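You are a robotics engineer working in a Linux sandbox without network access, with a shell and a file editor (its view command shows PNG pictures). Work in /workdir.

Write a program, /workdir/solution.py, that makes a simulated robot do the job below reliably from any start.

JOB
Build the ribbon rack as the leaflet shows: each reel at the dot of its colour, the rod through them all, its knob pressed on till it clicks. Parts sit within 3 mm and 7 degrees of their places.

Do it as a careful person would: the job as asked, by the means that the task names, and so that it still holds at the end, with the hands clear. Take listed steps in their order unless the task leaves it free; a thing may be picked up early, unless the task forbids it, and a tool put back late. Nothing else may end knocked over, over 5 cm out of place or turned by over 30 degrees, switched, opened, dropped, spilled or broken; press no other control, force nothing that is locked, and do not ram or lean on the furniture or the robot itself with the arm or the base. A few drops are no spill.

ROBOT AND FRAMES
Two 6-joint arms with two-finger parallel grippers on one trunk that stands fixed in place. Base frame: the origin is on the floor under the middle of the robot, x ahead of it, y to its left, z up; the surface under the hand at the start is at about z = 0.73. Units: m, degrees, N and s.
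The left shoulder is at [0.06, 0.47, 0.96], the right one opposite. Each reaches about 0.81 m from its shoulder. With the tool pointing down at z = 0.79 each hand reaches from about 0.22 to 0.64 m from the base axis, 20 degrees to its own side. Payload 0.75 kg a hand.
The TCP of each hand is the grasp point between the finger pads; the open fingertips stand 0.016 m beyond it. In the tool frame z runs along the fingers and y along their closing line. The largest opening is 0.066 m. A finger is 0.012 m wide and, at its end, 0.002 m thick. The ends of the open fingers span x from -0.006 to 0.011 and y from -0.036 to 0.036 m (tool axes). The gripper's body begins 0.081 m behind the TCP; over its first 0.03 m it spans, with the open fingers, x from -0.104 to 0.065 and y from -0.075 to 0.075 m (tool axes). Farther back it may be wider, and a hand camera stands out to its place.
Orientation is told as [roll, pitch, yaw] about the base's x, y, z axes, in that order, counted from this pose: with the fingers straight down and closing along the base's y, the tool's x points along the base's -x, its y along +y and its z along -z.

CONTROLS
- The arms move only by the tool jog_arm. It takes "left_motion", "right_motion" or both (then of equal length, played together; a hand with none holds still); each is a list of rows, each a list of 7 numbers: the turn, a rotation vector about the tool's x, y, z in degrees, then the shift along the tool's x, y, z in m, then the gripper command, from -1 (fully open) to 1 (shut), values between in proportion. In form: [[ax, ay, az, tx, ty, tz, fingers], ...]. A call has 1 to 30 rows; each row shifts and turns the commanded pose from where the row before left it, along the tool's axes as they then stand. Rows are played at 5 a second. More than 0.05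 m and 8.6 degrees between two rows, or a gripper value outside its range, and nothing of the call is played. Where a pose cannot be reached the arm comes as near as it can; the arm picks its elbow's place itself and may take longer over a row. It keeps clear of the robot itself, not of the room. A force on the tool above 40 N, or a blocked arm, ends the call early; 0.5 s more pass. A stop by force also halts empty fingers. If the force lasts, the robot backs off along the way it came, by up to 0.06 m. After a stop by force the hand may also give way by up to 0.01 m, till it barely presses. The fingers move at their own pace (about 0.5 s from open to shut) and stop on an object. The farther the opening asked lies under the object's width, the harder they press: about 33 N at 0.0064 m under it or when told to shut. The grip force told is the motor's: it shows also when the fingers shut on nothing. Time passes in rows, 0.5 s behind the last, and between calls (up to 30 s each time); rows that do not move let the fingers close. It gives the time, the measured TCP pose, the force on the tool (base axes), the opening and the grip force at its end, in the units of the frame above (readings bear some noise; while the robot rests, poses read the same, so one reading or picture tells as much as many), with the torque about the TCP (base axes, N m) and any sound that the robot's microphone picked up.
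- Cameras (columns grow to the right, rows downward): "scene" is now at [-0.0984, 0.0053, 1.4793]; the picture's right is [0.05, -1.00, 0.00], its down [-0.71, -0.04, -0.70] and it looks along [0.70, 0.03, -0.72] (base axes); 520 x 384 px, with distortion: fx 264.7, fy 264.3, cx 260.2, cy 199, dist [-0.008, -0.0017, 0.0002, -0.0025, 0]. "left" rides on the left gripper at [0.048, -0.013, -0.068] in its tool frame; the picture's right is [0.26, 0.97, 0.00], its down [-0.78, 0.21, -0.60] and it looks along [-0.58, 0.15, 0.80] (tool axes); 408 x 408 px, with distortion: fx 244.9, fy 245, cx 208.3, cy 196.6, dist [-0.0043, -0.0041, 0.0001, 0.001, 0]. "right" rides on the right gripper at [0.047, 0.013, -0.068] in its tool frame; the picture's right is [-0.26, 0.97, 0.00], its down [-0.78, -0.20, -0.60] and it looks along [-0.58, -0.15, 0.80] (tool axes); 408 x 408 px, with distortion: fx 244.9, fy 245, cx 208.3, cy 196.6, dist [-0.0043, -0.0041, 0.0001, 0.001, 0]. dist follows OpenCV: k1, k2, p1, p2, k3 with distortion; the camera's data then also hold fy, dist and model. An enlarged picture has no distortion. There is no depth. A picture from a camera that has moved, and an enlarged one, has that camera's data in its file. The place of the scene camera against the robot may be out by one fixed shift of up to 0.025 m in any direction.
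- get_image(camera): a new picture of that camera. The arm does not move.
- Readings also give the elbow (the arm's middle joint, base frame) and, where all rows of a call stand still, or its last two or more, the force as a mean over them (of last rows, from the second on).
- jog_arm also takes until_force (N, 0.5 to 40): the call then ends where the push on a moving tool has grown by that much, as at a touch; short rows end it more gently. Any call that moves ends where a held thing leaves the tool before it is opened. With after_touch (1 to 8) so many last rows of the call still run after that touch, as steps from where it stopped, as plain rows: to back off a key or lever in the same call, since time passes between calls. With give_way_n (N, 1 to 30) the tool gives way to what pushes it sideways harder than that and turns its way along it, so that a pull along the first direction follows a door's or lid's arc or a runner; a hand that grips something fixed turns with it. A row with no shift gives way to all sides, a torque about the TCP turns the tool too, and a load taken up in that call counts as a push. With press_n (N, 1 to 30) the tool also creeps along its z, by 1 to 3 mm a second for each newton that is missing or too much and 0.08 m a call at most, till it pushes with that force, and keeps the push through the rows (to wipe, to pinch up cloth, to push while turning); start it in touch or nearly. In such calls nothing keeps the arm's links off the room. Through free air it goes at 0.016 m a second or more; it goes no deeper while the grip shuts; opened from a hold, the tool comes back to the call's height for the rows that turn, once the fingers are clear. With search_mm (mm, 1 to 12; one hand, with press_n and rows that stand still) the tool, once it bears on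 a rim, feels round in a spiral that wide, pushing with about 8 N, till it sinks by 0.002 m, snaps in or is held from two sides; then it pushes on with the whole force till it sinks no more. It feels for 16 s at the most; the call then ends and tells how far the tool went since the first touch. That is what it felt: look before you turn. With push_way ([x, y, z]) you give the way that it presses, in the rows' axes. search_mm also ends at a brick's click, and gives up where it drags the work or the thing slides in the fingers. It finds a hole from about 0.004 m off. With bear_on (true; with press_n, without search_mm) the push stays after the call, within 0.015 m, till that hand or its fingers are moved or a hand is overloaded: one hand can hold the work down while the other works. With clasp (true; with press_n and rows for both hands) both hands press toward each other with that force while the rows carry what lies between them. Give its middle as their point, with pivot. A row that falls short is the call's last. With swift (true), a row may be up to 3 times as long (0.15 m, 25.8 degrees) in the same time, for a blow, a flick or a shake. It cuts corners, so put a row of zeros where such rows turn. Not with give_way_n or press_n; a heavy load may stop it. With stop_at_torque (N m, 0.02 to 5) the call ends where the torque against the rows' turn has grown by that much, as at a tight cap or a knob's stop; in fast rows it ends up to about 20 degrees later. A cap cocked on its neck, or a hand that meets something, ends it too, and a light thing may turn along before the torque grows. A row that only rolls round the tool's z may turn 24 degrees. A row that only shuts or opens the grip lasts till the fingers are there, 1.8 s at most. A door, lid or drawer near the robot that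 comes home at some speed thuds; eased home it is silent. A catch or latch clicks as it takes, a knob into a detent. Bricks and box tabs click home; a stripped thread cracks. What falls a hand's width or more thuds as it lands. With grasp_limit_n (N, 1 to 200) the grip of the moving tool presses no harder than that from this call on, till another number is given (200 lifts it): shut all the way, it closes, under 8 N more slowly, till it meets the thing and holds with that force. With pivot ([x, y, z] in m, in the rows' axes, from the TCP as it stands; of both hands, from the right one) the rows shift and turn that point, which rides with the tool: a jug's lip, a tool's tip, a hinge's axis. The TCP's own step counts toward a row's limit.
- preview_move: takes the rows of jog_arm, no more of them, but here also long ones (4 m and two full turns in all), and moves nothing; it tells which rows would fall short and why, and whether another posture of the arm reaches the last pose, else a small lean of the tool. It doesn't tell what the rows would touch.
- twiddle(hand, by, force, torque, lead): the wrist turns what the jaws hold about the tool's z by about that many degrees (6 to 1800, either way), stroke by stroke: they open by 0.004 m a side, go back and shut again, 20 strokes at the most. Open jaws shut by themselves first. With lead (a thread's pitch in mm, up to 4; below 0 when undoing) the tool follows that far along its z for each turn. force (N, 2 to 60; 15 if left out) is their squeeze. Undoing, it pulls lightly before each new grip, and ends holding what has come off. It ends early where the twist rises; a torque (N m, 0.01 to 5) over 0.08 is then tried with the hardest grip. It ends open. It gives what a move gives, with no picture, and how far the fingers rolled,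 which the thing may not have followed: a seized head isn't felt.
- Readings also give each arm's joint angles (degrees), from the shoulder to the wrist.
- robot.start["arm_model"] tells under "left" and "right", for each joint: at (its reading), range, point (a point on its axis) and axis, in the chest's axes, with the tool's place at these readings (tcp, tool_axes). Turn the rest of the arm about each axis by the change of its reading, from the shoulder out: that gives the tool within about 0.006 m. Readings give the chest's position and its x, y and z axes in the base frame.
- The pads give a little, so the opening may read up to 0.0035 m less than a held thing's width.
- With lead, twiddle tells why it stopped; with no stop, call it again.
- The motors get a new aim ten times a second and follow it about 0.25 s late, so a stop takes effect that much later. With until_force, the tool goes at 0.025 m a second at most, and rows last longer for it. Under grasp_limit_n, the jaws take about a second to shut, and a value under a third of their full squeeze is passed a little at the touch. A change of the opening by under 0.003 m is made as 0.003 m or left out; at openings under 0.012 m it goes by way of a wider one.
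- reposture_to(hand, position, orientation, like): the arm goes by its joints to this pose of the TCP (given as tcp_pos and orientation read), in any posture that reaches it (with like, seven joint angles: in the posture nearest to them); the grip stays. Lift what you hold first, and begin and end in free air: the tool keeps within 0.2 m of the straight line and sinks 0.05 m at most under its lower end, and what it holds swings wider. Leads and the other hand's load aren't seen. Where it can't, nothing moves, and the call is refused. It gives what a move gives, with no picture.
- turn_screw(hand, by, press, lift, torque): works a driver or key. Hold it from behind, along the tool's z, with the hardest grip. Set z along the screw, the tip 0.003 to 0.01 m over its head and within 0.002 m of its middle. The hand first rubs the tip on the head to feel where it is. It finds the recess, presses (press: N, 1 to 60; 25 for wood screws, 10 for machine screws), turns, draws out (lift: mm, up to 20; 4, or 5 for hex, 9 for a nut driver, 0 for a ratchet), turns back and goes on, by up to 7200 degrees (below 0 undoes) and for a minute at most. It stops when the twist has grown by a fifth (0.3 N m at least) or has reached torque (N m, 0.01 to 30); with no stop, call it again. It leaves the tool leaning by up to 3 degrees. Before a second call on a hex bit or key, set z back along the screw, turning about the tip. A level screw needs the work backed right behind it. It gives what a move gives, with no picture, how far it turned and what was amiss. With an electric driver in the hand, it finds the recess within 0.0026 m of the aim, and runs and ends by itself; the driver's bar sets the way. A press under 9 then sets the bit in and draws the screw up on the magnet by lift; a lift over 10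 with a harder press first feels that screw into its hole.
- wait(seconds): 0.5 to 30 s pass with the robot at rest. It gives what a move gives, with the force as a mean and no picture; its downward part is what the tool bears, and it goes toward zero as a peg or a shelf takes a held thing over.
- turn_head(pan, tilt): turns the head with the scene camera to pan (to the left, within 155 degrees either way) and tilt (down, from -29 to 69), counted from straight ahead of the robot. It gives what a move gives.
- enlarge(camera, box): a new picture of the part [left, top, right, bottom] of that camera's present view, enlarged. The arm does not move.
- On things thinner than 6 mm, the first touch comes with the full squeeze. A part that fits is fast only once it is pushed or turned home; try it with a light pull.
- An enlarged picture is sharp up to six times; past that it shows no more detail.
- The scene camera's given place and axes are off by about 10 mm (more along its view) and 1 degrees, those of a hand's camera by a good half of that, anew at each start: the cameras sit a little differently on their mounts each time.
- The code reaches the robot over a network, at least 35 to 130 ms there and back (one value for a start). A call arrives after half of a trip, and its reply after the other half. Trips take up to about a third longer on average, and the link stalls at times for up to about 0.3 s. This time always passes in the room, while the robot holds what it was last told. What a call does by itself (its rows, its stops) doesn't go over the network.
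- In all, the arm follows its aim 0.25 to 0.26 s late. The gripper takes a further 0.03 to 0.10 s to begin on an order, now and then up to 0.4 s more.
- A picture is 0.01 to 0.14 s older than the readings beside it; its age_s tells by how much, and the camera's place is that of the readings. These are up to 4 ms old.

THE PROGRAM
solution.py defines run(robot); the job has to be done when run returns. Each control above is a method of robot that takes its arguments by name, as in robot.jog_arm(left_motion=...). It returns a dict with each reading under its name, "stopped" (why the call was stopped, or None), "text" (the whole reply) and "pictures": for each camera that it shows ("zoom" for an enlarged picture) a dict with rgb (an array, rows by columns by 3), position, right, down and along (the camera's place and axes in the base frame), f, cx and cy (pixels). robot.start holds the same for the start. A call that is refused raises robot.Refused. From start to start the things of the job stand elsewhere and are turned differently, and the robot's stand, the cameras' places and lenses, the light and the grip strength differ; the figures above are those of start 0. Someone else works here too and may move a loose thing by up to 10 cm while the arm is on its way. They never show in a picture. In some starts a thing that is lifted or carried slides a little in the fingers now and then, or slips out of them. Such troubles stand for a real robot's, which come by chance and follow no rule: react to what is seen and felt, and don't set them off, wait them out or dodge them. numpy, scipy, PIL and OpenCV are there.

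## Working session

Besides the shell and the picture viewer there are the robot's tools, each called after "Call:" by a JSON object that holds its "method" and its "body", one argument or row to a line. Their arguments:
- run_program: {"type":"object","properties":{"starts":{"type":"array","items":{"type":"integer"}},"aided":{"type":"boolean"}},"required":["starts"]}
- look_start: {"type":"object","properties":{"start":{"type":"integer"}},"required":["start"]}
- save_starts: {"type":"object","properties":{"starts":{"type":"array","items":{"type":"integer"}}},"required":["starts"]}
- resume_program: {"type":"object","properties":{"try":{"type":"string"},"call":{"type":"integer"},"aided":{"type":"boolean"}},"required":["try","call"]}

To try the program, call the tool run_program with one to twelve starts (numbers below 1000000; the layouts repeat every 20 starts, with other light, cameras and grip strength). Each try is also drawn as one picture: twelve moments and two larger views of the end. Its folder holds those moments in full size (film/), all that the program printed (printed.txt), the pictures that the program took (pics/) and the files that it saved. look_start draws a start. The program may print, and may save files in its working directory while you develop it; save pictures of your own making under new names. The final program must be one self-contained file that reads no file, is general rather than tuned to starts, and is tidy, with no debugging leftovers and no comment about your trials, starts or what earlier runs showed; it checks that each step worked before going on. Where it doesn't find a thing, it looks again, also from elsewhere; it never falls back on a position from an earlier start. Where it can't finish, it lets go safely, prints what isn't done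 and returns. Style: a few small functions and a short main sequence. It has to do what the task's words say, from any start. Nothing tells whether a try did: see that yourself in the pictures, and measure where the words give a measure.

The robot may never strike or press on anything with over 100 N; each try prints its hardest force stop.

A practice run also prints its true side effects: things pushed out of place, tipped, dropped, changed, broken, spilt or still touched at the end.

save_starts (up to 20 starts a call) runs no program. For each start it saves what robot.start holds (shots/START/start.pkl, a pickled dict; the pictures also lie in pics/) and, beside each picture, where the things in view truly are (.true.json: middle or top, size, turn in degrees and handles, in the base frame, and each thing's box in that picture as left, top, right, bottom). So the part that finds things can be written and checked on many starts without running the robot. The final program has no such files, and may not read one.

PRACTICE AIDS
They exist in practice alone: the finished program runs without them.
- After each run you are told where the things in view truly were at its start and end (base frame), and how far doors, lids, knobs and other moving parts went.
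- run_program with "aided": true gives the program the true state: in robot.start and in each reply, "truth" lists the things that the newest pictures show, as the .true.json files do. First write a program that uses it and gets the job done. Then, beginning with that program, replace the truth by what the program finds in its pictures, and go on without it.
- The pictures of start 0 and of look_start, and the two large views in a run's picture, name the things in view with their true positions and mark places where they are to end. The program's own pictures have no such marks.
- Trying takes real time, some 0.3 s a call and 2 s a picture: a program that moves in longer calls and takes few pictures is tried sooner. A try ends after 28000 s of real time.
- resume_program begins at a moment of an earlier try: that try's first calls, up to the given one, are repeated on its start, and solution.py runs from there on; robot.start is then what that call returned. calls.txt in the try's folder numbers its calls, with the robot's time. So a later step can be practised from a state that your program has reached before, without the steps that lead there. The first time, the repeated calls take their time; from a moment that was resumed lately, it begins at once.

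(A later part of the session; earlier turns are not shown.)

```bash
cd /workdir && cat src/a_head.py src/b_shapes.py src/c_kit.py
```

```text
"""Builds the ribbon rack: ends, dividers, reels, rod, knob and rails, in the leaflet's order.

The arms' own readings are too coarse for the fits, so every grasp and placement is steered by
eye: 3-D models of the mat, the parts and the fingers are fitted to the edges in the pictures.
Lengths are in millimetres and angles in degrees, except where the robot's controls are called.
"""
from collections import Counter, namedtuple
from contextlib import contextmanager, suppress
from functools import cache
from itertools import product

import cv2
import numpy as np
from scipy.ndimage import binary_erosion, median
from scipy.optimize import linear_sum_assignment
from scipy.spatial import ConvexHull
from scipy.spatial.transform import Rotation

X, Y, Z = np.eye(3)
RANDOM = np.random.default_rng(0)


class Stuck(Exception):
    """A step could not be done."""


class Missing(Exception):
    """A thing is not where it was thought to be."""

    def __init__(self, thing):
        super().__init__(thing.name)
        self.thing = thing


# ---------------------------------------------------------------- poses

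def pose(at=(0, 0, 0), turn=(0, 0, 0)):
    """A 4 x 4 pose from a position and a rotation vector."""
    T = np.eye(4)
    T[:3, :3] = cv2.Rodrigues(np.radians(np.array(turn, float)))[0]
    T[:3, 3] = at
    return T


def turned(axis, angle):
    return pose(turn=np.asarray(axis) * angle)


def raised(T, height):
    return pose(height * Z) @ T


def backed(T, way):
    return T @ pose(-way * Z)


def inverse(T):
    out = np.eye(4)
    out[:3, :3] = T[:3, :3].T
    out[:3, 3] = -T[:3, :3].T @ T[:3, 3]
    return out


def carry(T, points):
    return np.asarray(points, float) @ T[:3, :3].T + T[:3, 3]


def twist(T):
    """Position and rotation vector of a pose, as six numbers."""
    return np.r_[T[:3, 3], Rotation.from_matrix(T[:3, :3]).as_rotvec(degrees=True)]


def poses_from(steps):
    """Poses from rows of six numbers: position and rotation vector."""
    poses = np.tile(np.eye(4), (len(steps), 1, 1))
    poses[:, :3, :3] = Rotation.from_rotvec(steps[:, 3:], degrees=True).as_matrix()
    poses[:, :3, 3] = steps[:, :3]
    return poses


def variations(*ranges):
    """Poses for all combinations of six ranges, each given as (half its width, its step) or 0."""
    axes = [np.arange(-r[0], r[0] + 1e-6, r[1]) if r else [0.0] for r in ranges]
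    return poses_from(np.stack(np.meshgrid(*axes), -1).reshape(-1, 6))


def between(A, B, share):
    step = twist(inverse(A) @ B) * share
    return A @ pose(step[:3], step[3:])


def apart(A, B):
    """The distance and the angle between two poses."""
    step = twist(inverse(A) @ B)
    return np.linalg.norm(step[:3]), np.linalg.norm(step[3:])


def unit(v):
    return v / np.maximum(np.linalg.norm(v, axis=-1, keepdims=True), 1e-9)


# ---------------------------------------------------------------- shapes

PAINTS = {
    'unknown': (128, 128, 128), 'hole': (128, 128, 128), 'dot': (128, 128, 128), 'mat': (69, 74, 87),
    'wood': (179, 137, 91), 'brown': (92, 60, 43), 'black': (45, 38, 34), 'slot': (55, 39, 23),
    'white': (172, 152, 132), 'steel': (178, 162, 149), 'red': (167, 58, 50), 'pink': (195, 114, 124),
    'yellow': (205, 156, 53), 'green': (76, 114, 69), 'blue': (66, 82, 130), 'purple': (114, 70, 117),
}
PAINT_NAMES = list(PAINTS)
PAINT_LOGS = np.log(np.array(list(PAINTS.values())) + 25)
UNKNOWN, HOLE, DOT, MAT, WOOD, BROWN, BLACK = range(7)


class Solid:
    """A convex piece of one colour, with points along its edges."""

    def __init__(self, corners, paint, spacing=1.5):
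        corners = np.array(corners, float)
        hull = ConvexHull(corners)
        self.paint = PAINT_NAMES.index(paint)
        self.corners = corners[hull.vertices]
        self.planes = hull.equations[np.unique(hull.equations.round(4) + 0.0, axis=0, return_index=True)[1]]
        self.middle = (corners.min(0) + corners.max(0)) / 2
        self.radius = np.linalg.norm(corners - self.middle, axis=1).max()
        edges = []
        for i, face in enumerate(hull.simplices):
            for k, j in enumerate(hull.neighbors[i]):
                first, second = hull.equations[i, :3], hull.equations[j, :3]
                if j < i or first @ second > 0.9999:
                    continue
                a, b = corners[np.delete(face, k)]
                length = np.linalg.norm(b - a)
                if length > 0.5:
                    n = int(np.ceil(length / spacing))
                    points = a + np.outer((np.arange(n) + 0.5) / n, b - a)
                    edges.append(np.c_[points, np.tile(np.r_[(b - a) / length, first, second], (n, 1))])
        self.edges = np.vstack(edges)
        self.cloud = np.vstack([self.corners, self.edges[:, :3]])
        self.cloud = self.cloud[np.unique(np.floor(self.cloud / 4), axis=0, return_index=True)[1]]

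    def hit(self, eye, rays):
        """Distances along the rays to the solid, and the faces that they meet."""
        slope = rays @ self.planes[:, :3].T
        with np.errstate(divide='ignore', invalid='ignore'):
            t = -(self.planes[:, :3] @ eye + self.planes[:, 3]) / slope
        entries = np.where(slope < 0, t, -np.inf)
        face = entries.argmax(1)
        near = entries[np.arange(len(rays)), face]
        far = np.where(slope >= 0, t, np.inf).min(1)
        return np.where((near < far) & (near > 0), near, np.inf), face


def box(xs, ys, zs, paint, spacing=1.5):
    return Solid([(x, y, z) for x in xs for y in ys for z in zs], paint, spacing)


def prism(outline, ys, paint):
    """An outline in x and z, drawn out along y."""
    return Solid([(x, y, z) for x, z in outline for y in ys], paint)


def lathe(profile, paint, axis='y', at=(0, 0, 0), sides=32):
    """A round piece from (place along the axis, radius) pairs."""
    a = (np.arange(sides) + 0.5) * 2 * np.pi / sides
    grow = 2 / (1 + np.cos(np.pi / sides))
    points = np.vstack([np.c_[r * grow * np.cos(a), np.full(sides, s), r * grow * np.sin(a)] for s, r in profile])
    return Solid((points if axis == 'y' else points[:, [0, 2, 1]]) + at, paint)


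class Body:
    """A rigid thing that rides on its parent."""

    def __init__(self, name, solids=(), parent=None, local=None):
        self.name, self.parent = name, parent
        self.local = np.eye(4) if local is None else local
        self.solids = list(solids)
        drawn = [s.edges for s in self.solids if s.paint != UNKNOWN]
        self.edges = np.vstack(drawn) if drawn else np.zeros((0, 12))
        self.middles = np.array([s.middle for s in self.solids]).reshape(-1, 3)
        self.radii = np.array([s.radius for s in self.solids])

    @property
    def world(self):
        return self.local if self.parent is None else self.parent.world @ self.local

    def within(self, other):
        return inverse(other.world) @ self.world

    def ride_on(self, parent):
        self.local, self.parent = self.within(parent), parent

    def rides_on(self, other):
        return self is other or (self.parent is not None and self.parent.rides_on(other))


def cast(bodies, frame, rays):
    """Distance, paint, face normal and id of the solids that rays from a frame's origin meet."""
    rays = unit(rays)
    depth, normal = np.full(len(rays), np.inf), np.zeros((len(rays), 3))
    paint, owner = np.full(len(rays), UNKNOWN), np.zeros(len(rays), np.int64)
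    for body in bodies:
        T = inverse(body.world) @ frame
        eye, local = T[:3, 3], rays @ T[:3, :3].T
        offsets = body.middles - eye
        grazing = (offsets ** 2).sum(1) - body.radii ** 2
        near = offsets @ local.T > np.where(grazing > 0, np.sqrt(np.abs(grazing)), -np.inf)[:, None]
        for solid, mask in zip(body.solids, near):
            which = np.flatnonzero(mask)
            if len(which):
                t, face = solid.hit(eye, local[which])
                closer = t < depth[which]
                which = which[closer]
                depth[which], paint[which], owner[which] = t[closer], solid.paint, id(solid)
                normal[which] = solid.planes[face[closer], :3] @ T[:3, :3]
    return depth, paint, normal, owner


class Bulk:
    """Bodies frozen in one frame, to measure how near they come to others."""

    def __init__(self, bodies, frame=np.eye(4)):
        placed = [(inverse(frame) @ body.world, solid) for body in bodies for solid in body.solids]
        self.planes = [solid.planes @ inverse(T) for T, solid in placed]
        self.middles = np.array([carry(T, solid.middle) for T, solid in placed])
        self.radii = np.array([solid.radius for _, solid in placed])
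        self.corners = np.vstack([carry(T, solid.corners[::len(solid.corners) // 24 + 1]) for T, solid in placed])
        self.cloud = np.vstack([carry(T, solid.cloud) for T, solid in placed])

    def distance(self, points, most):
        squares = (points ** 2).sum(1) - 2 * self.middles @ points.T + (self.middles ** 2).sum(1)[:, None]
        near = squares < (self.radii[:, None] + most) ** 2
        for k in np.flatnonzero(near.any(1)):
            most = min(most, (points[near[k]] @ self.planes[k][:, :3].T + self.planes[k][:, 3]).max(1).min())
        return most

    def gap(self, T, other, most=12):
        """The distance to the other bulk when this one's frame is at T, up to `most`."""
        return self.distance(carry(inverse(T), other.cloud), other.distance(carry(T, self.corners), most))


# ---------------------------------------------------------------- the kit

MAT_HEIGHT = 739.0
SLOT_PITCH, SLOT_FLOOR, BASE_TOP, AXLE = 34.0, 20.0, 32.0, 60.0
ROD_TIP, ROD_NECK, ROD_BUTT = 122.0, -104.0, -122.0
REEL_STANDS = [(x, y) for x in (-40.5, 84.5) for y in (230.3, 305.3, 380.3)]
COLOURS = [PAINT_NAMES.index(name) for name in ('red', 'pink', 'yellow', 'blue', 'purple', 'green')]


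def plate_shape(paint):
    outline = [(-22, 0), (22, 0), (22, 48), (16, 54), (-16, 54), (-22, 48)]
    return [prism(outline, (-3, 3), paint), lathe([(-3.05, 4.9), (3.05, 4.9)], 'hole', at=(0, 0, 40), sides=20)]


def end_shape():
    pins = [lathe([(24, 2.5), (33, 2.5), (36, 1.2)], 'steel', 'z', (x, 0, 0), 12) for x in (-50, 50)]
    return plate_shape('brown') + [box((-58, 58), (-3, 3), (12.6, 24), 'brown')] + pins


def reel_shape():
    flanges = [lathe([(y * 12, 28), (y * 10.4, 28)], 'white') for y in (-1, 1)]
    rings = [lathe([(-12 - out, r), (12 + out, r)], paint)
             for out, r, paint in ((0.04, 21.9, 'dot'), (0.08, 14, 'white'), (0.12, 8, 'hole'))]
    return flanges + [lathe([(-10.4, 26.7), (10.4, 26.7)], 'dot')] + rings


def rod_shape():
    return [lathe([(ROD_NECK, 3.7), (ROD_TIP - 6, 3.7), (ROD_TIP, 1.4)], 'steel', sides=16),
            lathe([(ROD_BUTT, 8.5), (ROD_BUTT + 3, 11), (ROD_NECK - 2, 11), (ROD_NECK, 9)], 'brown', sides=24)]


def knob_shape():
    return [lathe([(-11, 10), (-10, 11), (8, 11), (11, 8)], 'red', sides=24),
            lathe([(-11.05, 5.3), (0, 5.3)], 'hole', sides=16)]


def rail_shape():
    holes = [lathe([(-4.05, 3.5), (4.05, 3.5)], 'hole', 'z', (0, y, 0), 16) for y in (-102, 102)]
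    return [box((-6, 6), (-114, 114), (-4, 4), 'brown')] + holes


def base_shape():
    """The base, with a row of dots on either side; the pictures tell which of the two rows is there."""
    solids = [box((-62, 62), (-125, 125), (2, BASE_TOP), 'wood')]
    solids += [box((-22.3, 22.3), slot_y(k) + np.array([-3.3, 3.3]), (31.9, 32.05), 'slot') for k in range(7)]
    for y in slot_y(np.arange(6) + 0.5):
        solids += [lathe([(31.9, 6.5), (32.05, 6.5)], 'dot', 'z', (x, y, 0), 20) for x in (-34, 34)]
        solids += [prism([(s * 9.5, 32), (s * 24, 32), (s * 24, 39.3), (s * 20.8, 39.3)], (y - 11, y + 11), 'wood')
                   for s in (-1, 1)]
    return solids


def slot_y(k):
    return (k - 3) * SLOT_PITCH


def mat_body():
    """The mat with its grid; the origin is in the middle of its top."""
    layers = ((-0.8, 0), 'mat'), ((-9, -0.8), 'wood')
    mat = Body('mat', [box((-164.7, 164.7), (-439.7, 439.7), zs, paint, 3) for zs, paint in layers],
               local=pose((400, 0, MAT_HEIGHT)))
    grid = [(x, y, 0, *Y, *Z, *Z) for x in range(-150, 151, 50) for y in range(-424, 425, 3)]
    grid += [(x, y, 0, *X, *Z, *Z) for y in range(-425, 426, 50) for x in range(-149, 150, 3)]
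    mat.edges = np.vstack([mat.edges, grid])
    return mat


def holders_shape():
    solids = [box((63.2, 127.2), (-411.8, -179.8), (0, 10), 'wood'), box((-101.8, -37.8), (-359.9, -229.9), (0, 10), 'wood')]
    solids += [box((-62, -38), (y - 7, y + 7), (0, 18), 'unknown') for y in (-76, 70)]
    solids += [box((x - 11, x + 11), (y - 6, y + 6), (0, 12), 'unknown') for x in (-97.7, -141.9) for y in (-60, 60)]
    solids += [box((x - 22, x + 22), (y - 12, y + 12), (0, 7), 'unknown') for x, y in REEL_STANDS]
    return solids + [box((-138, -110), (201, 221), (0, 5), 'unknown')]


FINGERS_DOWN = np.diag([-1.0, 1.0, -1.0, 1.0])
Grip = namedtuple('Grip', 'pose across opening cost')


def post(at, heading, tilt):
    """A hand's pose with the fingers tilted from straight down toward the heading."""
    return pose(at) @ turned(Z, heading) @ turned(Y, -tilt) @ FINGERS_DOWN


def grip(point, depth, heading, tilt, widths, cost, roll=np.eye(4)):
    """The fingertips `depth` beyond a point of a part; at heading 0 they close along the part's y."""
    return Grip(pose(point) @ roll @ post((0, 0, 0), heading, tilt) @ pose((-2.8, 0, depth - 16)), *widths, cost)


# For each kind of part: the grips to fit it with, and further ones to pick it up however it has fallen.
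PLATE_GRIPS = [grip((0, 0, 30), 0, 0, t, (6, 20), ((t - 35) / 25) ** 2) for t in (0, 10, 20, 28, 35, 42, 50, 57)]
PLATE_SPARE = [grip((0, 0, 32), 0, 0, t, (6, 20), 1) for t in (-70, -45, -20, 70)]
PLATE_SPARE += [grip((0, 0, 27), 0, 0, t, (6, 20), 2) for t in (-135, -100, 100, 135, 180)]
PLATE_SPARE += [grip((0, 0, z), 1.6 - 4.4 * np.cos(np.radians(t)), 90, s * t, (44, 56), 1) for z in (41, 33)
                for s in (-1, 1) for t in (38, 45, 52, 60, 68, 78, 90)]
PLATE_SPARE += [grip((0, 0, 27), 1.6 - 4.4 * abs(np.sin(np.radians(t))), 0, t, (54, 66), 2, turned(X, s * 90))
                for s in (-1, 1) for t in (-35, 0, 35)]
CROSSBAR_GRIPS = [grip((x, 0, 18.3), 1.6 - 4.4 * abs(np.sin(np.radians(t))), 0, t, (11, 22), 2, turned(X, s * 90))
                  for x in (-35, 35) for s in (-1, 1) for t in (-25, 0, 25)]
REEL_GRIPS = [grip((0, 0, 0), 8, 90, t, (54, 66), ((t - 10) / 40) ** 2) for t in range(-40, 41, 8)]
REEL_SPARE = [grip((0, 0, 0), 4, 90, s * t, (54, 66), 1) for s in (-1, 1) for t in (48, 56, 64, 72, 80, 90)]
REEL_SPARE += [grip((0, 0, 20), 6, 0, 0, (24, 36), 1)]
ROD_GRIPS = [grip((0, -115, 0), 7, 90, t, (22, 32), ((t - 25) / 20) ** 2) for t in (5, 12, 18, 25, 32, 40)]
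ROD_SPARE = [grip((0, y, 0), depth, 90, t, (7, 18), 2 - depth / 4) for y in (-85, -30, 30) for t in (-25, 0, 25) for depth in (2.5, 5)]
BACKING_GRIPS = [grip((0, -116, 0), 5, 90, t, (22, 32), ((t - 60) / 20) ** 2) for t in (30, 40, 50, 60)]
KNOB_GRIPS = [grip((0, 1, 0), 3, -90, t, (22, 32), ((t - 45) / 20) ** 2) for t in (15, 25, 35, 40, 45, 55, 65)]
KNOB_SPARE = [grip((0, 0, 0), 3, -90, t, (22, 32), 1) for t in (-90, -70, -55, -45, -30, -15, 0, 78, 90)]
RAIL_GRIPS = [grip((0, y, 0), 3 - t / 20, 90, t, (12, 18), (y / 90) ** 2 + (t / 40) ** 2 + lean / 5, turned(Y, lean))
              for y in (0, -40, -78, -105) for t in (0, 15, 25, 35, 42) for lean in (0, 8)]
RAIL_SPARE = [grip((0, y, 0), 3, 90, t, (8, 18), 1, turned(Y, 90)) for y in (0, -40, -78) for t in (-20, 0, 20)]


class Part(Body):
    """A piece of the kit, with the ways to hold it and the turns that leave it looking the same."""

    def __init__(self, name, solids, mat, at, grips=(), spare=(), spins=1, reversible=True):
        super().__init__(name, solids, mat, pose(at))
        self.grips, self.spare = grips, spare
        self.corners = np.vstack([solid.corners for solid in solids])
        self.middle, self.size = (self.corners.min(0) + self.corners.max(0)) / 2, np.ptp(self.corners, axis=0).max()
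        self.turns = np.array([turned(Y, 360 * k / spins) @ turned(Z, 180 * n)
                               for k in range(spins) for n in range(1 + reversible)])

    def miss(self, place):
        """How far the part is from a place, as shift and turn, taken in the nearest of its like poses."""
        misses = self.within(place) @ self.turns
        return twist(misses[np.trace(misses, axis1=1, axis2=2).argmax()])

    def sits(self, place, shift=4.0, turn=7.0):
        miss = np.abs(self.miss(place))
        return miss[:3].max() < shift and miss[3:].max() < turn

    def skin(self):
        """Points spread over the part's surface, each with its normal and its paint."""
        alone, rows = [Body(self.name, self.solids)], []
        for turn in Rotation.random(120, RANDOM).as_rotvec(degrees=True):
            frame = pose(self.middle, turn) @ pose(-3000 * Z)
            rays = unit(np.c_[RANDOM.uniform(-0.6, 0.6, (1500, 2)) * self.size, np.full(1500, 3000)])
            depth, paint, normal, _ = cast(alone, frame, rays)
            hit = paint > DOT
            rows.append(np.c_[carry(frame, rays[hit] * depth[hit, None]), normal[hit] @ frame[:3, :3].T, paint[hit]])
        return RANDOM.permutation(np.vstack(rows))[:4000].astype(np.float32)


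class Kit:
    """Every thing of the job, first where the mat's holders would have it."""

    def __init__(self):
        self.mat = mat = mat_body()
        leaflet = prism([(200, -9), (330, -9), (330, 260), (290, 260)], (-290, 290), 'unknown')
        self.table = Body('table', [box((-185, 320), (-500, 460), (-40, -9), 'wood', 500), leaflet], mat)
        self.holders = Body('holders', holders_shape(), mat)
        self.base = Part('base', base_shape(), mat, (70, 0, 0), reversible=False)
        self.ends = [Part('end', end_shape(), mat, (-69.8, y, 0), PLATE_GRIPS, PLATE_SPARE + CROSSBAR_GRIPS)
                     for y in (-249.9, -339.9)]
        self.dividers = [Part('divider', plate_shape('white'), mat, (95.2, -199.8 - 48 * k, 0), PLATE_GRIPS, PLATE_SPARE)
                         for k in range(5)]
        self.reels = [Part('reel', reel_shape(), mat, (x, y, 28), REEL_GRIPS, REEL_SPARE, 48) for x, y in REEL_STANDS]
        self.rod = Part('rod', rod_shape(), mat, (-50.4, -0.5, 16), ROD_GRIPS, ROD_SPARE, 36, False)
        self.knob = Part('knob', knob_shape(), mat, (-124, 211.4, 11), KNOB_GRIPS, KNOB_SPARE, 36, False)
        self.knob.clicked = False
        self.rails = [Part('rail', rail_shape(), mat, (x, 0, 11), RAIL_GRIPS, RAIL_SPARE, 2) for x in (-97.7, -141.9)]
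        self.parts = self.ends + self.dividers + self.reels + [self.rod, self.knob] + self.rails
        self.things = [mat, self.holders, self.base] + self.parts

    def on_base(self, x, y, z, turn=0):
        return Body('place', (), self.base, turned(Z, turn) @ pose((x, y, z)))


def finger_shape(side):
    """One finger, with its tip's inner face at y = 0."""
    corners = [(x, y, 16) for x in (-2.1, 7.8) for y in (-0.1, 1.7)]
    corners += [(19, 5.8, -45.6), (19.9, 29.5, -46.1), (-23.3, 5.8, -42.6), (-23.3, 29.5, -42.6)]
    return [Solid(np.array(corners) * (1, side, 1), 'black', 1.0),
            lathe([(side * 7, 13), (side * 34, 13)], 'unknown', at=(17, 0, -49), sides=10),
            box((-25, 22), (side * 7, side * 40), (-81, -42), 'unknown')]


def palm_shape():
    """The gripper's body, its bracket, the camera and the wrist, in the tool's frame."""
    return [box((-30, 35), (-75, 75), (-150, -81), 'unknown'), box((-106, -30), (-26, 26), (-150, -81), 'unknown'),
            box((35, 66), (-30, 30), (-105, -60), 'unknown'), box((-35, 35), (-35, 35), (-235, -150), 'unknown')]
```

```bash
cd /workdir && cat src/d_vision.py src/e_arm.py
```

```text
# ---------------------------------------------------------------- fitting the shapes to pictures

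class View:
    """One picture, freed of distortion, and the camera body that took it."""

    def __init__(self, picture, camera):
        self.camera = camera
        self.f, self.centre = picture['f'], np.array([picture['cx'], picture['cy']])
        rgb = np.ascontiguousarray(picture['rgb'])
        if 'dist' in picture:
            lens = np.array([[self.f, 0, self.centre[0]], [0, picture['fy'], self.centre[1]], [0, 0, 1]])
            ideal = lens.copy()
            ideal[1, 1] = self.f
            maps = cv2.initUndistortRectifyMap(lens, np.array(picture['dist'], float), None, ideal,
                                               rgb.shape[1::-1], cv2.CV_32FC1)
            rgb = cv2.remap(rgb, *maps, cv2.INTER_CUBIC, borderMode=cv2.BORDER_REPLICATE)
        self.rgb = rgb.astype(np.float32)
        self.size = np.array(rgb.shape[1::-1])

    def project(self, points):
        """Pixels of points given in the camera's frame."""
        return self.f * points[..., :2] / np.maximum(points[..., 2:], 1e-3) + self.centre

    def inside(self, pixels, margin=2):
        return ((pixels > margin) & (pixels < self.size - 1 - margin)).all(-1)

    def colours(self, pixels):
        flat = pixels.reshape(len(pixels), -1, 2).astype(np.float32)
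        found = cv2.remap(self.rgb, flat[..., 0], flat[..., 1], cv2.INTER_LINEAR, borderMode=cv2.BORDER_REPLICATE)
        return found.reshape(pixels.shape[:-1] + (3,))

    def cast(self, bodies, pixels):
        return cast(bodies, self.camera.world, np.c_[(pixels - self.centre) / self.f, np.ones(len(pixels))])


class Camera(Body):
    """One of the robot's cameras; `carrier` is the pose that the readings give for what it rides on."""

    def __init__(self, robot, name, parent=None, carrier=np.eye(4)):
        picture = robot.get_image(camera=name)['pictures'][name]
        axes = Rotation.from_matrix(np.c_[picture['right'], picture['down'], picture['along']])
        given = pose(np.array(picture['position']) * 1000, axes.as_rotvec(degrees=True))
        super().__init__(name, (), parent, inverse(carrier) @ given)
        self.robot, self.given, self.first = robot, self.local, View(picture, self)

    def view(self):
        return View(self.robot.get_image(camera=self.name)['pictures'][self.name], self)

    def close_view(self, point, width):
        """An enlarged picture of about this width round a point of the world."""
        point = carry(inverse(self.world), point)
        size = int(np.clip(width * self.first.f / np.linalg.norm(point), 70, 380))
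        left, top = (int(c) for c in np.clip(self.first.project(point) - size / 2, 0, self.first.size - size))
        reply = self.robot.enlarge(camera=self.name, box=[left, top, left + size, top + size])
        return View(reply['pictures']['zoom'], self)


class Marks:
    """The points on the model's edges that a view should show, and where the picture has them."""

    def __init__(self, view, bodies, wanted, gap=4):
        self.view, self.bodies = view, bodies
        rows = np.vstack([self.candidates(n, body, gap) for n, body in enumerate(bodies) if body in wanted])
        owner, point, pixel, across, distance, line = (rows[:, 0].astype(int), rows[:, 1:4], rows[:, 4:6],
                                                      rows[:, 6:8], rows[:, 8], rows[:, 9] > 0)
        probes = pixel + across * np.array([0, -0.5, 0.5, -2.2, 2.2])[:, None, None]
        depth, paint, normal, _ = (a.reshape((5, len(rows)) + a.shape[1:])
                                   for a in view.cast(bodies, probes.reshape(-1, 2)))
        seen = (depth[:3].max(0) > distance - 0.6) & (depth[0] > distance - 0.6)
        steady = (paint[1] == paint[3]) & (paint[2] == paint[4]) & (paint[1:3] != UNKNOWN).all(0)
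        crease = (paint[1] == paint[2]) & ((normal[1] * normal[2]).sum(1) < 0.8)
        shows = np.where(line, (paint == MAT).all(0), (paint[1] != paint[2]) | crease)
        keep = seen & steady & shows
        self.owner, self.point, self.across, self.line = owner[keep], point[keep], across[keep], line[keep]
        self.sides = paint[1:3, keep]
        self.plain = ~self.line & (crease[keep] | np.isin(self.sides, (HOLE, DOT)).any(0))

    def candidates(self, number, body, gap):
        T = body.within(self.view.camera)
        sight = inverse(T)[:3, 3] - body.edges[:, :3]
        first, second = body.edges[:, 6:9], body.edges[:, 9:12]
        faces = (first * sight).sum(1) > 0, (second * sight).sum(1) > 0
        bend = (first * second).sum(1)
        edges = body.edges[(faces[0] != faces[1]) | (faces[0] & faces[1] & ((bend < 0.8) | (bend > 0.9999)))]
        at = carry(T, edges[:, :3])
        pixel = self.view.project(at)
        along = self.view.project(at + edges[:, 3:6] @ T[:3, :3].T * 0.1) - pixel
        across = unit(along[:, ::-1] * (1, -1))
        long_enough = np.linalg.norm(along, axis=1) * at[:, 2] / self.view.f > 0.025
        rows = np.c_[np.full(len(at), number), edges[:, :3], pixel, across, np.linalg.norm(at, axis=1),
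                     (edges[:, 6:9] * edges[:, 9:12]).sum(1) > 0.9999]
        rows = rows[self.view.inside(pixel, 4) & (at[:, 2] > 15) & long_enough]
        cell = np.floor(rows[:, 4:6] / (gap * (1 + rows[:, 9:10]))) @ (1, 4096)
        return rows[np.unique(cell * 64 + np.floor(np.abs(rows[:, 6]) * 3), return_index=True)[1]]

    def in_camera(self):
        frames = np.array([body.within(self.view.camera) for body in self.bodies])[self.owner]
        return np.einsum('nij,nj->ni', frames[:, :3, :3], self.point) + frames[:, :3, 3]

    def way(self):
        """The change of colour expected across each edge; brightness counts little, since shade alters it."""
        expected = PAINT_LOGS[self.sides[1]] - PAINT_LOGS[self.sides[0]]
        return unit(expected - 0.75 * expected.mean(1, keepdims=True))

    def search(self, reach):
        """Looks up to `reach` pixels to both sides of each point for an edge of the expected colours."""
        pixel = self.view.project(self.in_camera())
        steps = np.arange(-2 * reach - 6, 2 * reach + 7) / 2
        line = pixel[:, None] + steps[:, None] * self.across[:, None]
        along = self.across[:, None, ::-1] * (1, -1)
        rgb = sum(self.view.colours(line + k * along) for k in (-1.2, 0, 1.2)) / 3
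        log = np.log(rgb + 25)
        before, after = (log[:, 1:-11] + log[:, 3:-9]) / 2, (log[:, 9:-3] + log[:, 11:-1]) / 2
        way, change = self.way(), after - before
        score = np.einsum('nsc,nc->ns', change, way)
        score -= 0.5 * np.linalg.norm(hue(change) - hue(way)[:, None] * score[..., None], axis=2)
        slope = np.abs(np.einsum('nsc,nc->ns', rgb[:, 7:-5] - rgb[:, 5:-7], unit(
            change[np.arange(len(score)), score.argmax(1)])))
        plain_slope = np.linalg.norm(rgb[:, 7:-5] - rgb[:, 5:-7], axis=2)
        browner = np.where(self.sides[1] == BROWN, 1, -1)[:, None] * (change @ (0.5, -1, 0.5))
        alike = np.isin(self.sides, (WOOD, BROWN)).all(0) & ~self.plain
        score = np.where(alike[:, None], 1.5 * browner + 0.25 * np.abs(change.mean(2)), score)
        ridge = (log[:, 6:-6] - np.maximum(before, after)).mean(2) * 6
        score = np.where(self.plain[:, None], np.linalg.norm(log[:, 8:-4] - log[:, 4:-8], axis=2) * 0.6, score)
        score = np.where(self.line[:, None], ridge, score)
        slope = np.where(self.plain[:, None], plain_slope, slope)
        slope = np.where(self.line[:, None], (2 * log[:, 6:-6] - before - after).mean(2), slope)
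        steps = steps[6:-6]
        rows = np.arange(len(score))
        best = (score * (1 - 0.3 * (steps / reach) ** 2)).argmax(1)
        strength = score[rows, best]
        close = np.abs(np.arange(len(steps)) - best[:, None]) <= 3
        peak = np.where(close, slope, -np.inf).argmax(1)
        inner = np.clip(peak, 1, len(steps) - 2)
        a, b, c = (slope[rows, inner + k] for k in (-1, 0, 1))
        shift = steps[inner] + 0.5 * np.clip((a - c) / np.minimum(2 * (a - 2 * b + c), -1e-6), -1, 1)
        self.found = pixel + shift[:, None] * self.across
        self.weight = np.clip((strength - 0.06) / 0.15, 0, 1) * (peak == inner)
        self.weight *= np.where(self.plain, 0.4 * (reach <= 4), 1) * self.view.inside(self.found)

    def misses(self):
        return ((self.view.project(self.in_camera()) - self.found) * self.across).sum(1)

    def slopes(self, free):
        """How each miss changes as each free body shifts and turns in its own frame."""
        at = self.in_camera()
        pull = np.c_[self.across, -(self.across * at[:, :2]).sum(1) / at[:, 2]] * self.view.f / at[:, 2:]
        blocks = []
        for body in free:
            T = body.within(self.view.camera)
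            sign = np.array([b.rides_on(body) for b in self.bodies])[self.owner] * 1.0
            sign -= self.view.camera.rides_on(body)
            blocks.append(sign[:, None] * np.c_[pull @ T[:3, :3],
                                                np.radians(np.cross(at - T[:3, 3], pull) @ T[:3, :3])])
        return np.hstack(blocks)


def sweep(view, bodies, wanted, body, locals_, width):
    """Puts the body at the one of these local poses where the picture's contrasts fit best; returns the score."""
    marks = Marks(view, bodies, wanted, max(5, width))
    use = ~marks.plain & ~marks.line
    if use.sum() < 8:
        return 0.0
    use = np.flatnonzero(use)[::use.sum() // 400 + 1]
    at, across, way = marks.in_camera()[use], marks.across[use], marks.way()[use]
    T = body.parent.within(view.camera) if body.parent else inverse(view.camera.world)
    moves = T @ locals_ @ inverse(T @ body.local)
    if view.camera.rides_on(body):
        moves = np.linalg.inv(moves)
    log = cv2.GaussianBlur(np.log(view.rgb + 25), (0, 0), width * 0.6)
    scores = []
    for chunk in np.array_split(moves, len(moves) // 500 + 1):
        pixel = view.project(at @ chunk[:, :3, :3].transpose(0, 2, 1) + chunk[:, None, :3, 3])
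        after, before = (cv2.remap(log, (pixel + s * width * across).astype(np.float32), None, cv2.INTER_LINEAR)
                         for s in (1, -1))
        scores.append((np.tanh(((after - before) * way).sum(2) / 0.35) * view.inside(pixel, width)).mean(1))
    scores = np.concatenate(scores)
    body.local = np.array(locals_[scores.argmax()])
    return scores.max()


def hue(log):
    return log - log.mean(-1, keepdims=True)


def unlikeness(difference):
    """The size of a difference of log colours: brightness counts least, and green against purple, which light hardly alters, most."""
    return np.linalg.norm(difference @ np.array([(0.2, 0.2, 0.2), (0.9, 0, -0.9), (1.1, -2.2, 1.1)]).T, axis=-1)


class Fit:
    """Moves the free bodies, each within its given spread, till the model's edges lie on the pictures'."""

    def __init__(self, views, bodies, free, wanted=None, reaches=(12, 7, 4, 3)):
        self.free = list(free)
        start = [body.local.copy() for body in free]
        firmness = 1 / np.maximum(np.concatenate(list(free.values())), 1e-3) ** 2
        for reach in reaches:
            self.marks = [Marks(view, bodies, wanted or bodies, 6 if reach > 4 else 4) for view in views]
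            self.marks = [m for m in self.marks if len(m.owner)]
            for m in self.marks:
                m.search(reach)
            for scale in np.array([0.6, 0.35, 0.2, 0.15]) * reach:
                matrix = np.diag(firmness)
                vector = firmness * np.concatenate([twist(inverse(s) @ b.local) for s, b in zip(start, free)])
                for m in self.marks:
                    miss, slopes = m.misses(), m.slopes(self.free)
                    weight = m.weight / (1 + (miss / scale) ** 2) ** 2 / max(1, scale) ** 2
                    matrix += slopes.T @ (slopes * weight[:, None])
                    vector += slopes.T @ (miss * weight)
                for body, step in zip(free, -np.linalg.solve(matrix, vector).reshape(-1, 6)):
                    body.local = body.local @ pose(step[:3], step[3:])
        self.covariance = np.linalg.inv(matrix)

    def agreement(self, *bodies, faint=False):
        """The share of these bodies' edge points, with or without the faint ones, that the pictures bear out, and their number."""
        good = total = 0
        for m in self.marks:
            mine = np.isin(m.owner, [n for n, b in enumerate(m.bodies) if b in bodies or not bodies]) & (faint | ~m.plain)
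            good += (mine & (m.weight > 0.3 - 0.2 * m.plain) & (np.abs(m.misses()) < 1.2)).sum()
            total += mine.sum()
        return good / max(total, 1), total

    def denies(self, body):
        """Whether the pictures should show the body, and don't."""
        share, total = self.agreement(body)
        return share * total < 0.4 * total - 5


class Sighting:
    """A picture's colours set against those that the model expects, kept as they were when it was taken."""

    def __init__(self, view, bodies):
        self.view, self.back = view, inverse(view.camera.world)
        log = np.log(cv2.GaussianBlur(view.rgb, (0, 0), 0.7)[::2, ::2] + 25)
        pixels = 2.0 * np.argwhere(np.ones(log.shape[:2]))[:, ::-1]
        depth, paint, normal, solid = (a.reshape(log.shape[:2] + a.shape[1:]) for a in view.cast(bodies, pixels))
        self.depth, self.solid = depth, solid
        tints = [np.median(log[paint == p] - PAINT_LOGS[p], 0) for p in (MAT, WOOD) if (paint == p).sum() > 200]
        untinted = log[:, :, None] - hue(np.mean(tints or [np.zeros(3)], 0))
        self.unlike = np.min([unlikeness(untinted - np.log((np.exp(PAINT_LOGS) - 25) * light + 25))
                              for light in (0.45, 0.7, 1.1)], 0)
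        usual = np.minimum(np.take_along_axis(self.unlike, paint[..., None], 2), 0.55)
        faces, face = np.unique(solid * 4096 + (normal @ (900, 130, 20)).round().astype(int), return_inverse=True)
        face = face.reshape(solid.shape)
        typical = np.stack([median(log[..., c], face, np.arange(len(faces))) for c in range(3)], -1)[face]
        foreign = np.minimum(np.minimum(usual, self.unlike[..., [BLACK]]), unlikeness(log - typical)[..., None] + 0.05)
        border = cv2.morphologyEx(paint.astype(np.uint8), cv2.MORPH_GRADIENT, np.ones((3, 3)))
        known = (paint > DOT) & (paint != BLACK) & (border == 0)
        self.evidence = np.clip((foreign - self.unlike) / 0.15, 0, 1) + np.clip((usual - self.unlike) / 0.4, -0.5, 0)
        self.evidence *= known[..., None]

    def support(self, skin, poses):
        """How well the picture bears out a part, given by points of its skin, at each of these poses."""
        T = (self.back @ poses).astype(np.float32)
        turns = T[:, :3, :3].transpose(0, 2, 1)
        at = skin[:, :3] @ turns + T[:, None, :3, 3]
        distance = np.linalg.norm(at, axis=2)
        facing = np.maximum(0, -(skin[:, 3:6] @ turns * at).sum(2) / distance)
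        pixel = self.view.project(at)
        column, row = np.moveaxis(np.clip(pixel / 2 + 0.5, 0, self.view.size // 2 - 1).astype(int), 2, 0)
        shows = self.view.inside(pixel) & (distance < self.depth[row, column] + 3)
        return (facing * shows * self.evidence[row, column, skin[:, 6].astype(int)]).mean(1) * 4

    def hints(self, skin, turns):
        """Poses with these turns that put some point of the skin on a likely pixel, resting on what is behind it."""
        likely = np.maximum(self.evidence[..., np.unique(skin[:, 6]).astype(int)].max(2), 0) * (self.depth < 1500)
        likely = (cv2.blur(likely, (3, 3)) ** 3 * likely).ravel() + 1e-9
        row, column = np.divmod(RANDOM.choice(len(likely), len(turns), p=likely / likely.sum()), self.depth.shape[1])
        eye = inverse(self.back)[:3, 3]
        rays = unit(np.c_[(2 * np.c_[column, row] - self.view.centre) / self.view.f, np.ones(len(row))]) @ self.back[:3, :3]
        points = skin[:200, :3] @ turns[:, :3, :3].transpose(0, 2, 1)
        chosen = points[np.arange(len(turns)), RANDOM.integers(200, size=len(turns))]
        height = chosen[:, 2] - points[..., 2].min(1)
        reach = np.minimum(self.depth[row, column], 1500) - height / np.maximum(-rays[:, 2], 0.2)
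        poses = turns.copy()
        poses[:, :3, 3] = eye + rays * reach[:, None] - chosen
        return poses


# ---------------------------------------------------------------- the arms

UPPER_ARM, FOREARM, WRIST = np.array([60.0, 0, 300]), 300.0, 200.0
EASY_SPAN, FULL_OPENING = 585.0, 66.0
JOINT_LOW, JOINT_HIGH = np.array([-170, -98, 28, -168, 16, -168]), np.array([170, 66, 168, 168, 120, 168])
DEAD_BAND = np.array([0.28, 0.7, 0.4, 0.1, 0.1, 0.15])
STIFFNESS = np.array([1.42, 8.0, 6.5, 0.8, 1.6, 0.8])


def links(side, q):
    """The frames of the six joints and of the tool; side is 1 for the left arm and -1 for the right."""
    frames = [pose((60, 470 * side, 960), (0, 0, -side * q[0]))]
    for at, axis, angle in (((0, 0, 0), Y, q[1]), (UPPER_ARM, Y, q[2]), (FOREARM * Z, -side * Z, q[3]),
                            ((0, 0, 0), Y, q[4]), ((0, 0, 0), -side * Z, q[5]), (WRIST * Z, Z, 0)):
        frames.append(frames[-1] @ pose(at, axis * angle))
    return frames


def joints_for(side, T):
    """Joint angles for one or many tool poses, and the distance from the shoulder to the wrist."""
    wrist = T[..., :3, 3] - WRIST * T[..., :3, 2] - (60, 470 * side, 960)
    upper, span = np.linalg.norm(UPPER_ARM), np.linalg.norm(wrist, axis=-1)
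    bend = np.arccos(np.clip((span ** 2 - upper ** 2 - FOREARM ** 2) / (2 * upper * FOREARM), -1, 1))
    lean = np.arctan2(np.hypot(wrist[..., 0], wrist[..., 1]), wrist[..., 2])
    lean -= np.arctan2(FOREARM * np.sin(bend), upper + FOREARM * np.cos(bend))
    offset, swing = np.arctan2(UPPER_ARM[0], UPPER_ARM[2]), np.arctan2(wrist[..., 1], wrist[..., 0])
    R = Rotation.from_euler('yz', np.stack([lean + bend, swing], -1).reshape(-1, 2)).inv().as_matrix()
    R = R.reshape(T.shape[:-2] + (3, 3)) @ T[..., :3, :3]
    roll, spin = np.arctan2(R[..., 1, 2], R[..., 0, 2]), np.arctan2(R[..., 2, 1], -R[..., 2, 0])
    pitch = np.arccos(np.clip(R[..., 2, 2], -1, 1))
    return np.degrees(np.stack([-side * swing, lean - offset, bend + offset, -side * roll, pitch, -side * spin], -1)), span


def jacobian(side, q):
    """Shift and turn of the tool, in its own frame, for a degree of each joint."""
    frames = links(side, q)
    back = inverse(frames[-1])
    columns = []
    for frame, axis in zip(frames, (-side * Z, Y, Y, -side * Z, Y, -side * Z)):
        local = back @ frame
        way = local[:3, :3] @ axis
        columns.append(np.r_[np.radians(np.cross(local[:3, 3], way)), way])
    return np.array(columns).T


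def read_pose(reply, name):
    T = np.eye(4)
    T[:3, :3] = Rotation.from_euler('xyz', reply[name + '_orientation'], degrees=True).as_matrix()
    T[:3, 3] = np.array(reply[name + '_tcp_pos']) * 1000
    return T @ FINGERS_DOWN


def went_wrong(reply):
    return bool(reply['stopped']) or 'out of reach' in reply['text']


def jog(aims):
    """Plays rows of joint angles on one arm or both, and notices when a hand loses what it holds."""
    first = next(iter(aims))
    reply = first.robot.jog_arm(**{arm.name + '_motion': arm.rows(rows) for arm, rows in aims.items()})
    for arm in first, first.mate:
        arm.take_reading(reply)
        if arm in aims:
            arm.aim = arm.q.copy() if went_wrong(reply) else np.array(aims[arm][-1])
    for arm in first, first.mate:
        if arm.held and (arm.opening < 2.5 or f'{arm.name} hand): the held thing left' in str(reply['stopped'])):
            lost, arm.held = arm.held, None
            raise Missing(lost)
    return reply


class Arm:
    """One arm. `hand` is where the hand truly is, from the readings and what the pictures have taught."""

    def __init__(self, robot, name, side, reading):
        self.robot, self.name, self.side = robot, name, side
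        self.hand = Body('hand', palm_shape())
        self.fingers = [Body('finger', finger_shape(s), self.hand) for s in (-1, 1)]
        self.bodies = [self.hand] + self.fingers
        self.grasp, self.held, self.way, self.mate = Body('grasp', (), self.hand), None, None, None
        self.camera = Camera(robot, name, self.hand, read_pose(reading, name))
        self.limbs = [Body('limb', [box((-35, reach), (-35, 35), (-30, 330), 'unknown', 30)]) for reach in (95, 40)]
        self.errors = np.zeros(10)
        self.doubt = np.diag([1, 1, 1, 2, 2, 3, 20, 20, 3, 1.5]) ** 2
        self.rest, self.seen_at = np.zeros(6), np.eye(4)
        self.width = FULL_OPENING
        self.take_reading(reading)
        self.aim = self.q.copy()

    @property
    def stand(self):
        return pose(self.errors[6:9], self.errors[9] * Z)

    def joints(self, T):
        """The readings at which the hand would truly be at T."""
        return joints_for(self.side, inverse(self.stand) @ T)[0] - self.errors[:6]

    def tool(self, q):
        return self.stand @ links(self.side, q + self.errors[:6])[-1]

    def strain(self, T):
        """A cost for one or many hand poses that grows toward the joints' limits."""
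        q = self.joints(T)
        room = np.minimum(q - JOINT_LOW, JOINT_HIGH - q)
        return np.where(room.min(-1) > 0, (3 * np.exp(-room / (10, 10, 14, 10, 12, 10))).sum(-1), np.inf)

    def within_reach(self, T):
        """The pose, drawn toward the shoulder if the arm would be nearly stretched there, and within the joints' limits."""
        wrist = backed(T, WRIST)[:3, 3] - carry(self.stand, (60, 470 * self.side, 960))
        T = pose(unit(wrist) * min(0, EASY_SPAN - np.linalg.norm(wrist))) @ T
        return self.tool(np.clip(self.joints(T), JOINT_LOW, JOINT_HIGH))

    def take_reading(self, reply):
        self.q = joints_for(self.side, read_pose(reply, self.name))[0]
        self.opening = reply[self.name + '_opening'] * 1000
        for finger, s in zip(self.fingers, (-1, 1)):
            finger.local = pose(s * self.opening / 2 * Y)
        self.reckon()

    def reckon(self):
        T = self.tool(self.q)
        distance, angle = apart(self.seen_at, T)
        rest = self.rest * np.exp(-(distance / 80) ** 2 - (angle / 25) ** 2)
        self.hand.local = T @ pose(rest[:3], rest[3:])
        for limb, frame in zip(self.limbs, links(self.side, self.q + self.errors[:6])[1:3]):
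            limb.local = self.stand @ frame

    def error_terms(self):
        T = self.hand.local
        back = T[:3, :3].T
        stand = np.block([[back, (back @ np.radians(np.cross(Z, T[:3, 3])))[:, None]], [np.zeros((3, 3)), back[:, 2:]]])
        return np.c_[jacobian(self.side, self.q), stand]

    def spread(self):
        terms = self.error_terms()
        return np.sqrt(np.diag(terms @ self.doubt @ terms.T)) + (1.5, 1.5, 1.5, 0.5, 0.5, 0.5)

    def learn(self, covariance):
        """Takes the hand's pose, just fitted to a picture, into the model of the readings' errors."""
        terms = self.error_terms()
        noise = 4 * covariance + np.diag([1, 1, 1, 0.08, 0.08, 0.08])
        gain = self.doubt @ terms.T @ np.linalg.inv(terms @ self.doubt @ terms.T + noise)
        self.errors += gain @ twist(inverse(self.tool(self.q)) @ self.hand.local)
        self.doubt -= gain @ terms @ self.doubt
        self.seen_at = self.tool(self.q)
        self.rest = twist(inverse(self.seen_at) @ self.hand.local)

    def rows(self, aims):
        poses = [links(self.side, q)[-1] for q in [self.aim, *aims]]
        steps = [twist(inverse(a) @ b) for a, b in zip(poses, poses[1:])]
        return [[*map(float, np.r_[s[3:], s[:3] / 1000]), 1 - 2 * float(self.width) / FULL_OPENING] for s in steps]

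    def in_steps(self, aims):
        """The aims with more between them where a step is longer than a row may be."""
        out = [self.aim]
        for q in aims:
            before = out[-1]
            n = int(max(np.array(apart(links(self.side, before)[-1], links(self.side, q)[-1])) / (42, 7.5))) + 1
            out += [before + (q - before) * k / n for k in range(1, n + 1)]
        return out[1:]

    def play(self, aims):
        """Commands these joint angles, one row each; returns the reply."""
        aims = self.in_steps(aims)
        for first in range(0, len(aims), 30):
            part = aims[first:first + 30]
            reply = jog({self: part})
            if went_wrong(reply):
                break
        return reply

    def lead(self, path):
        """The path with each joint commanded ahead by its dead band."""
        aims, lead = [], self.aim - self.q
        for before, q in zip([self.q, *path], path):
            lead = np.clip(np.clip(lead, -DEAD_BAND, DEAD_BAND) + 6 * (q - before), -DEAD_BAND, DEAD_BAND)
            aims.append(q + lead)
        return np.array(aims)

    def follow(self, path):
        """Moves through these joint angles in free air, and learns from where the joints come to rest."""
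        start, aims = self.q, self.lead(path)
        reply = self.play(aims)
        if not went_wrong(reply):
            self.aim = self.aim - np.clip(path[-1] - self.q, -0.5, 0.5) * (np.abs(self.q - start) > 0.15) * 0.6
            self.aim = self.q + np.clip(self.aim - self.q, -3, 3)
        return reply

    def bend(self, force, point):
        """How far the joints must be commanded on to push with this force at this point."""
        back = inverse(self.hand.local)
        push, lever = back[:3, :3] @ force, carry(back, point)
        J = jacobian(self.side, self.q)
        return (np.degrees(push @ J[:3]) + np.cross(lever, push) @ J[3:]) / 1000 / STIFFNESS

    def press(self, stations, point):
        """Goes through (pose, force, rows) stations, pushing at `point` with each station's force."""
        path, bends, here, bend = [], [], self.hand.local, np.zeros(6)
        for T, force, n in stations:
            after = self.bend(force, point)
            path += [between(here, T, k / n) for k in range(1, n + 1)]
            bends += [bend + (after - bend) * k / n for k in range(1, n + 1)]
            here, bend = T, after
        return self.play(self.lead(self.joints(np.array(path)) + self.q - self.joints(self.hand.local)) + bends)

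    def settle(self, T, near=0.8, tries=6):
        """Steps to T till the readings agree with it; returns the distance left."""
        for _ in range(tries):
            if max(apart(self.hand.local, T)) < near:
                break
            self.glide(T, 6)
        return apart(self.hand.local, T)[0]

    def line(self, T, step):
        """Joint angles along the straight way to T, about `step` apart."""
        here = self.hand.local
        distance, angle = apart(here, T)
        n = int(max(distance / step, angle / min(5, step / 2))) + 2
        return self.joints(np.array([between(here, T, k / n) for k in range(1, n + 1)])) + self.q - self.joints(here)

    def glide(self, T, step=10):
        return self.follow(self.line(T, step))

    def arc(self, start, end):
        """Joint angles along the joints' own way between two postures, easing in and out."""
        distance, angle = apart(self.tool(start), self.tool(end))
        n = int(max(distance / 22, angle / 5, np.abs(end - start).max() / 6)) + 2
        return start + np.outer(0.5 - 0.5 * np.cos(np.arange(1, n + 1) * np.pi / n), end - start)

    def set_fingers(self, width):
        self.width = width
        return self.play([self.aim] * 2)
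```

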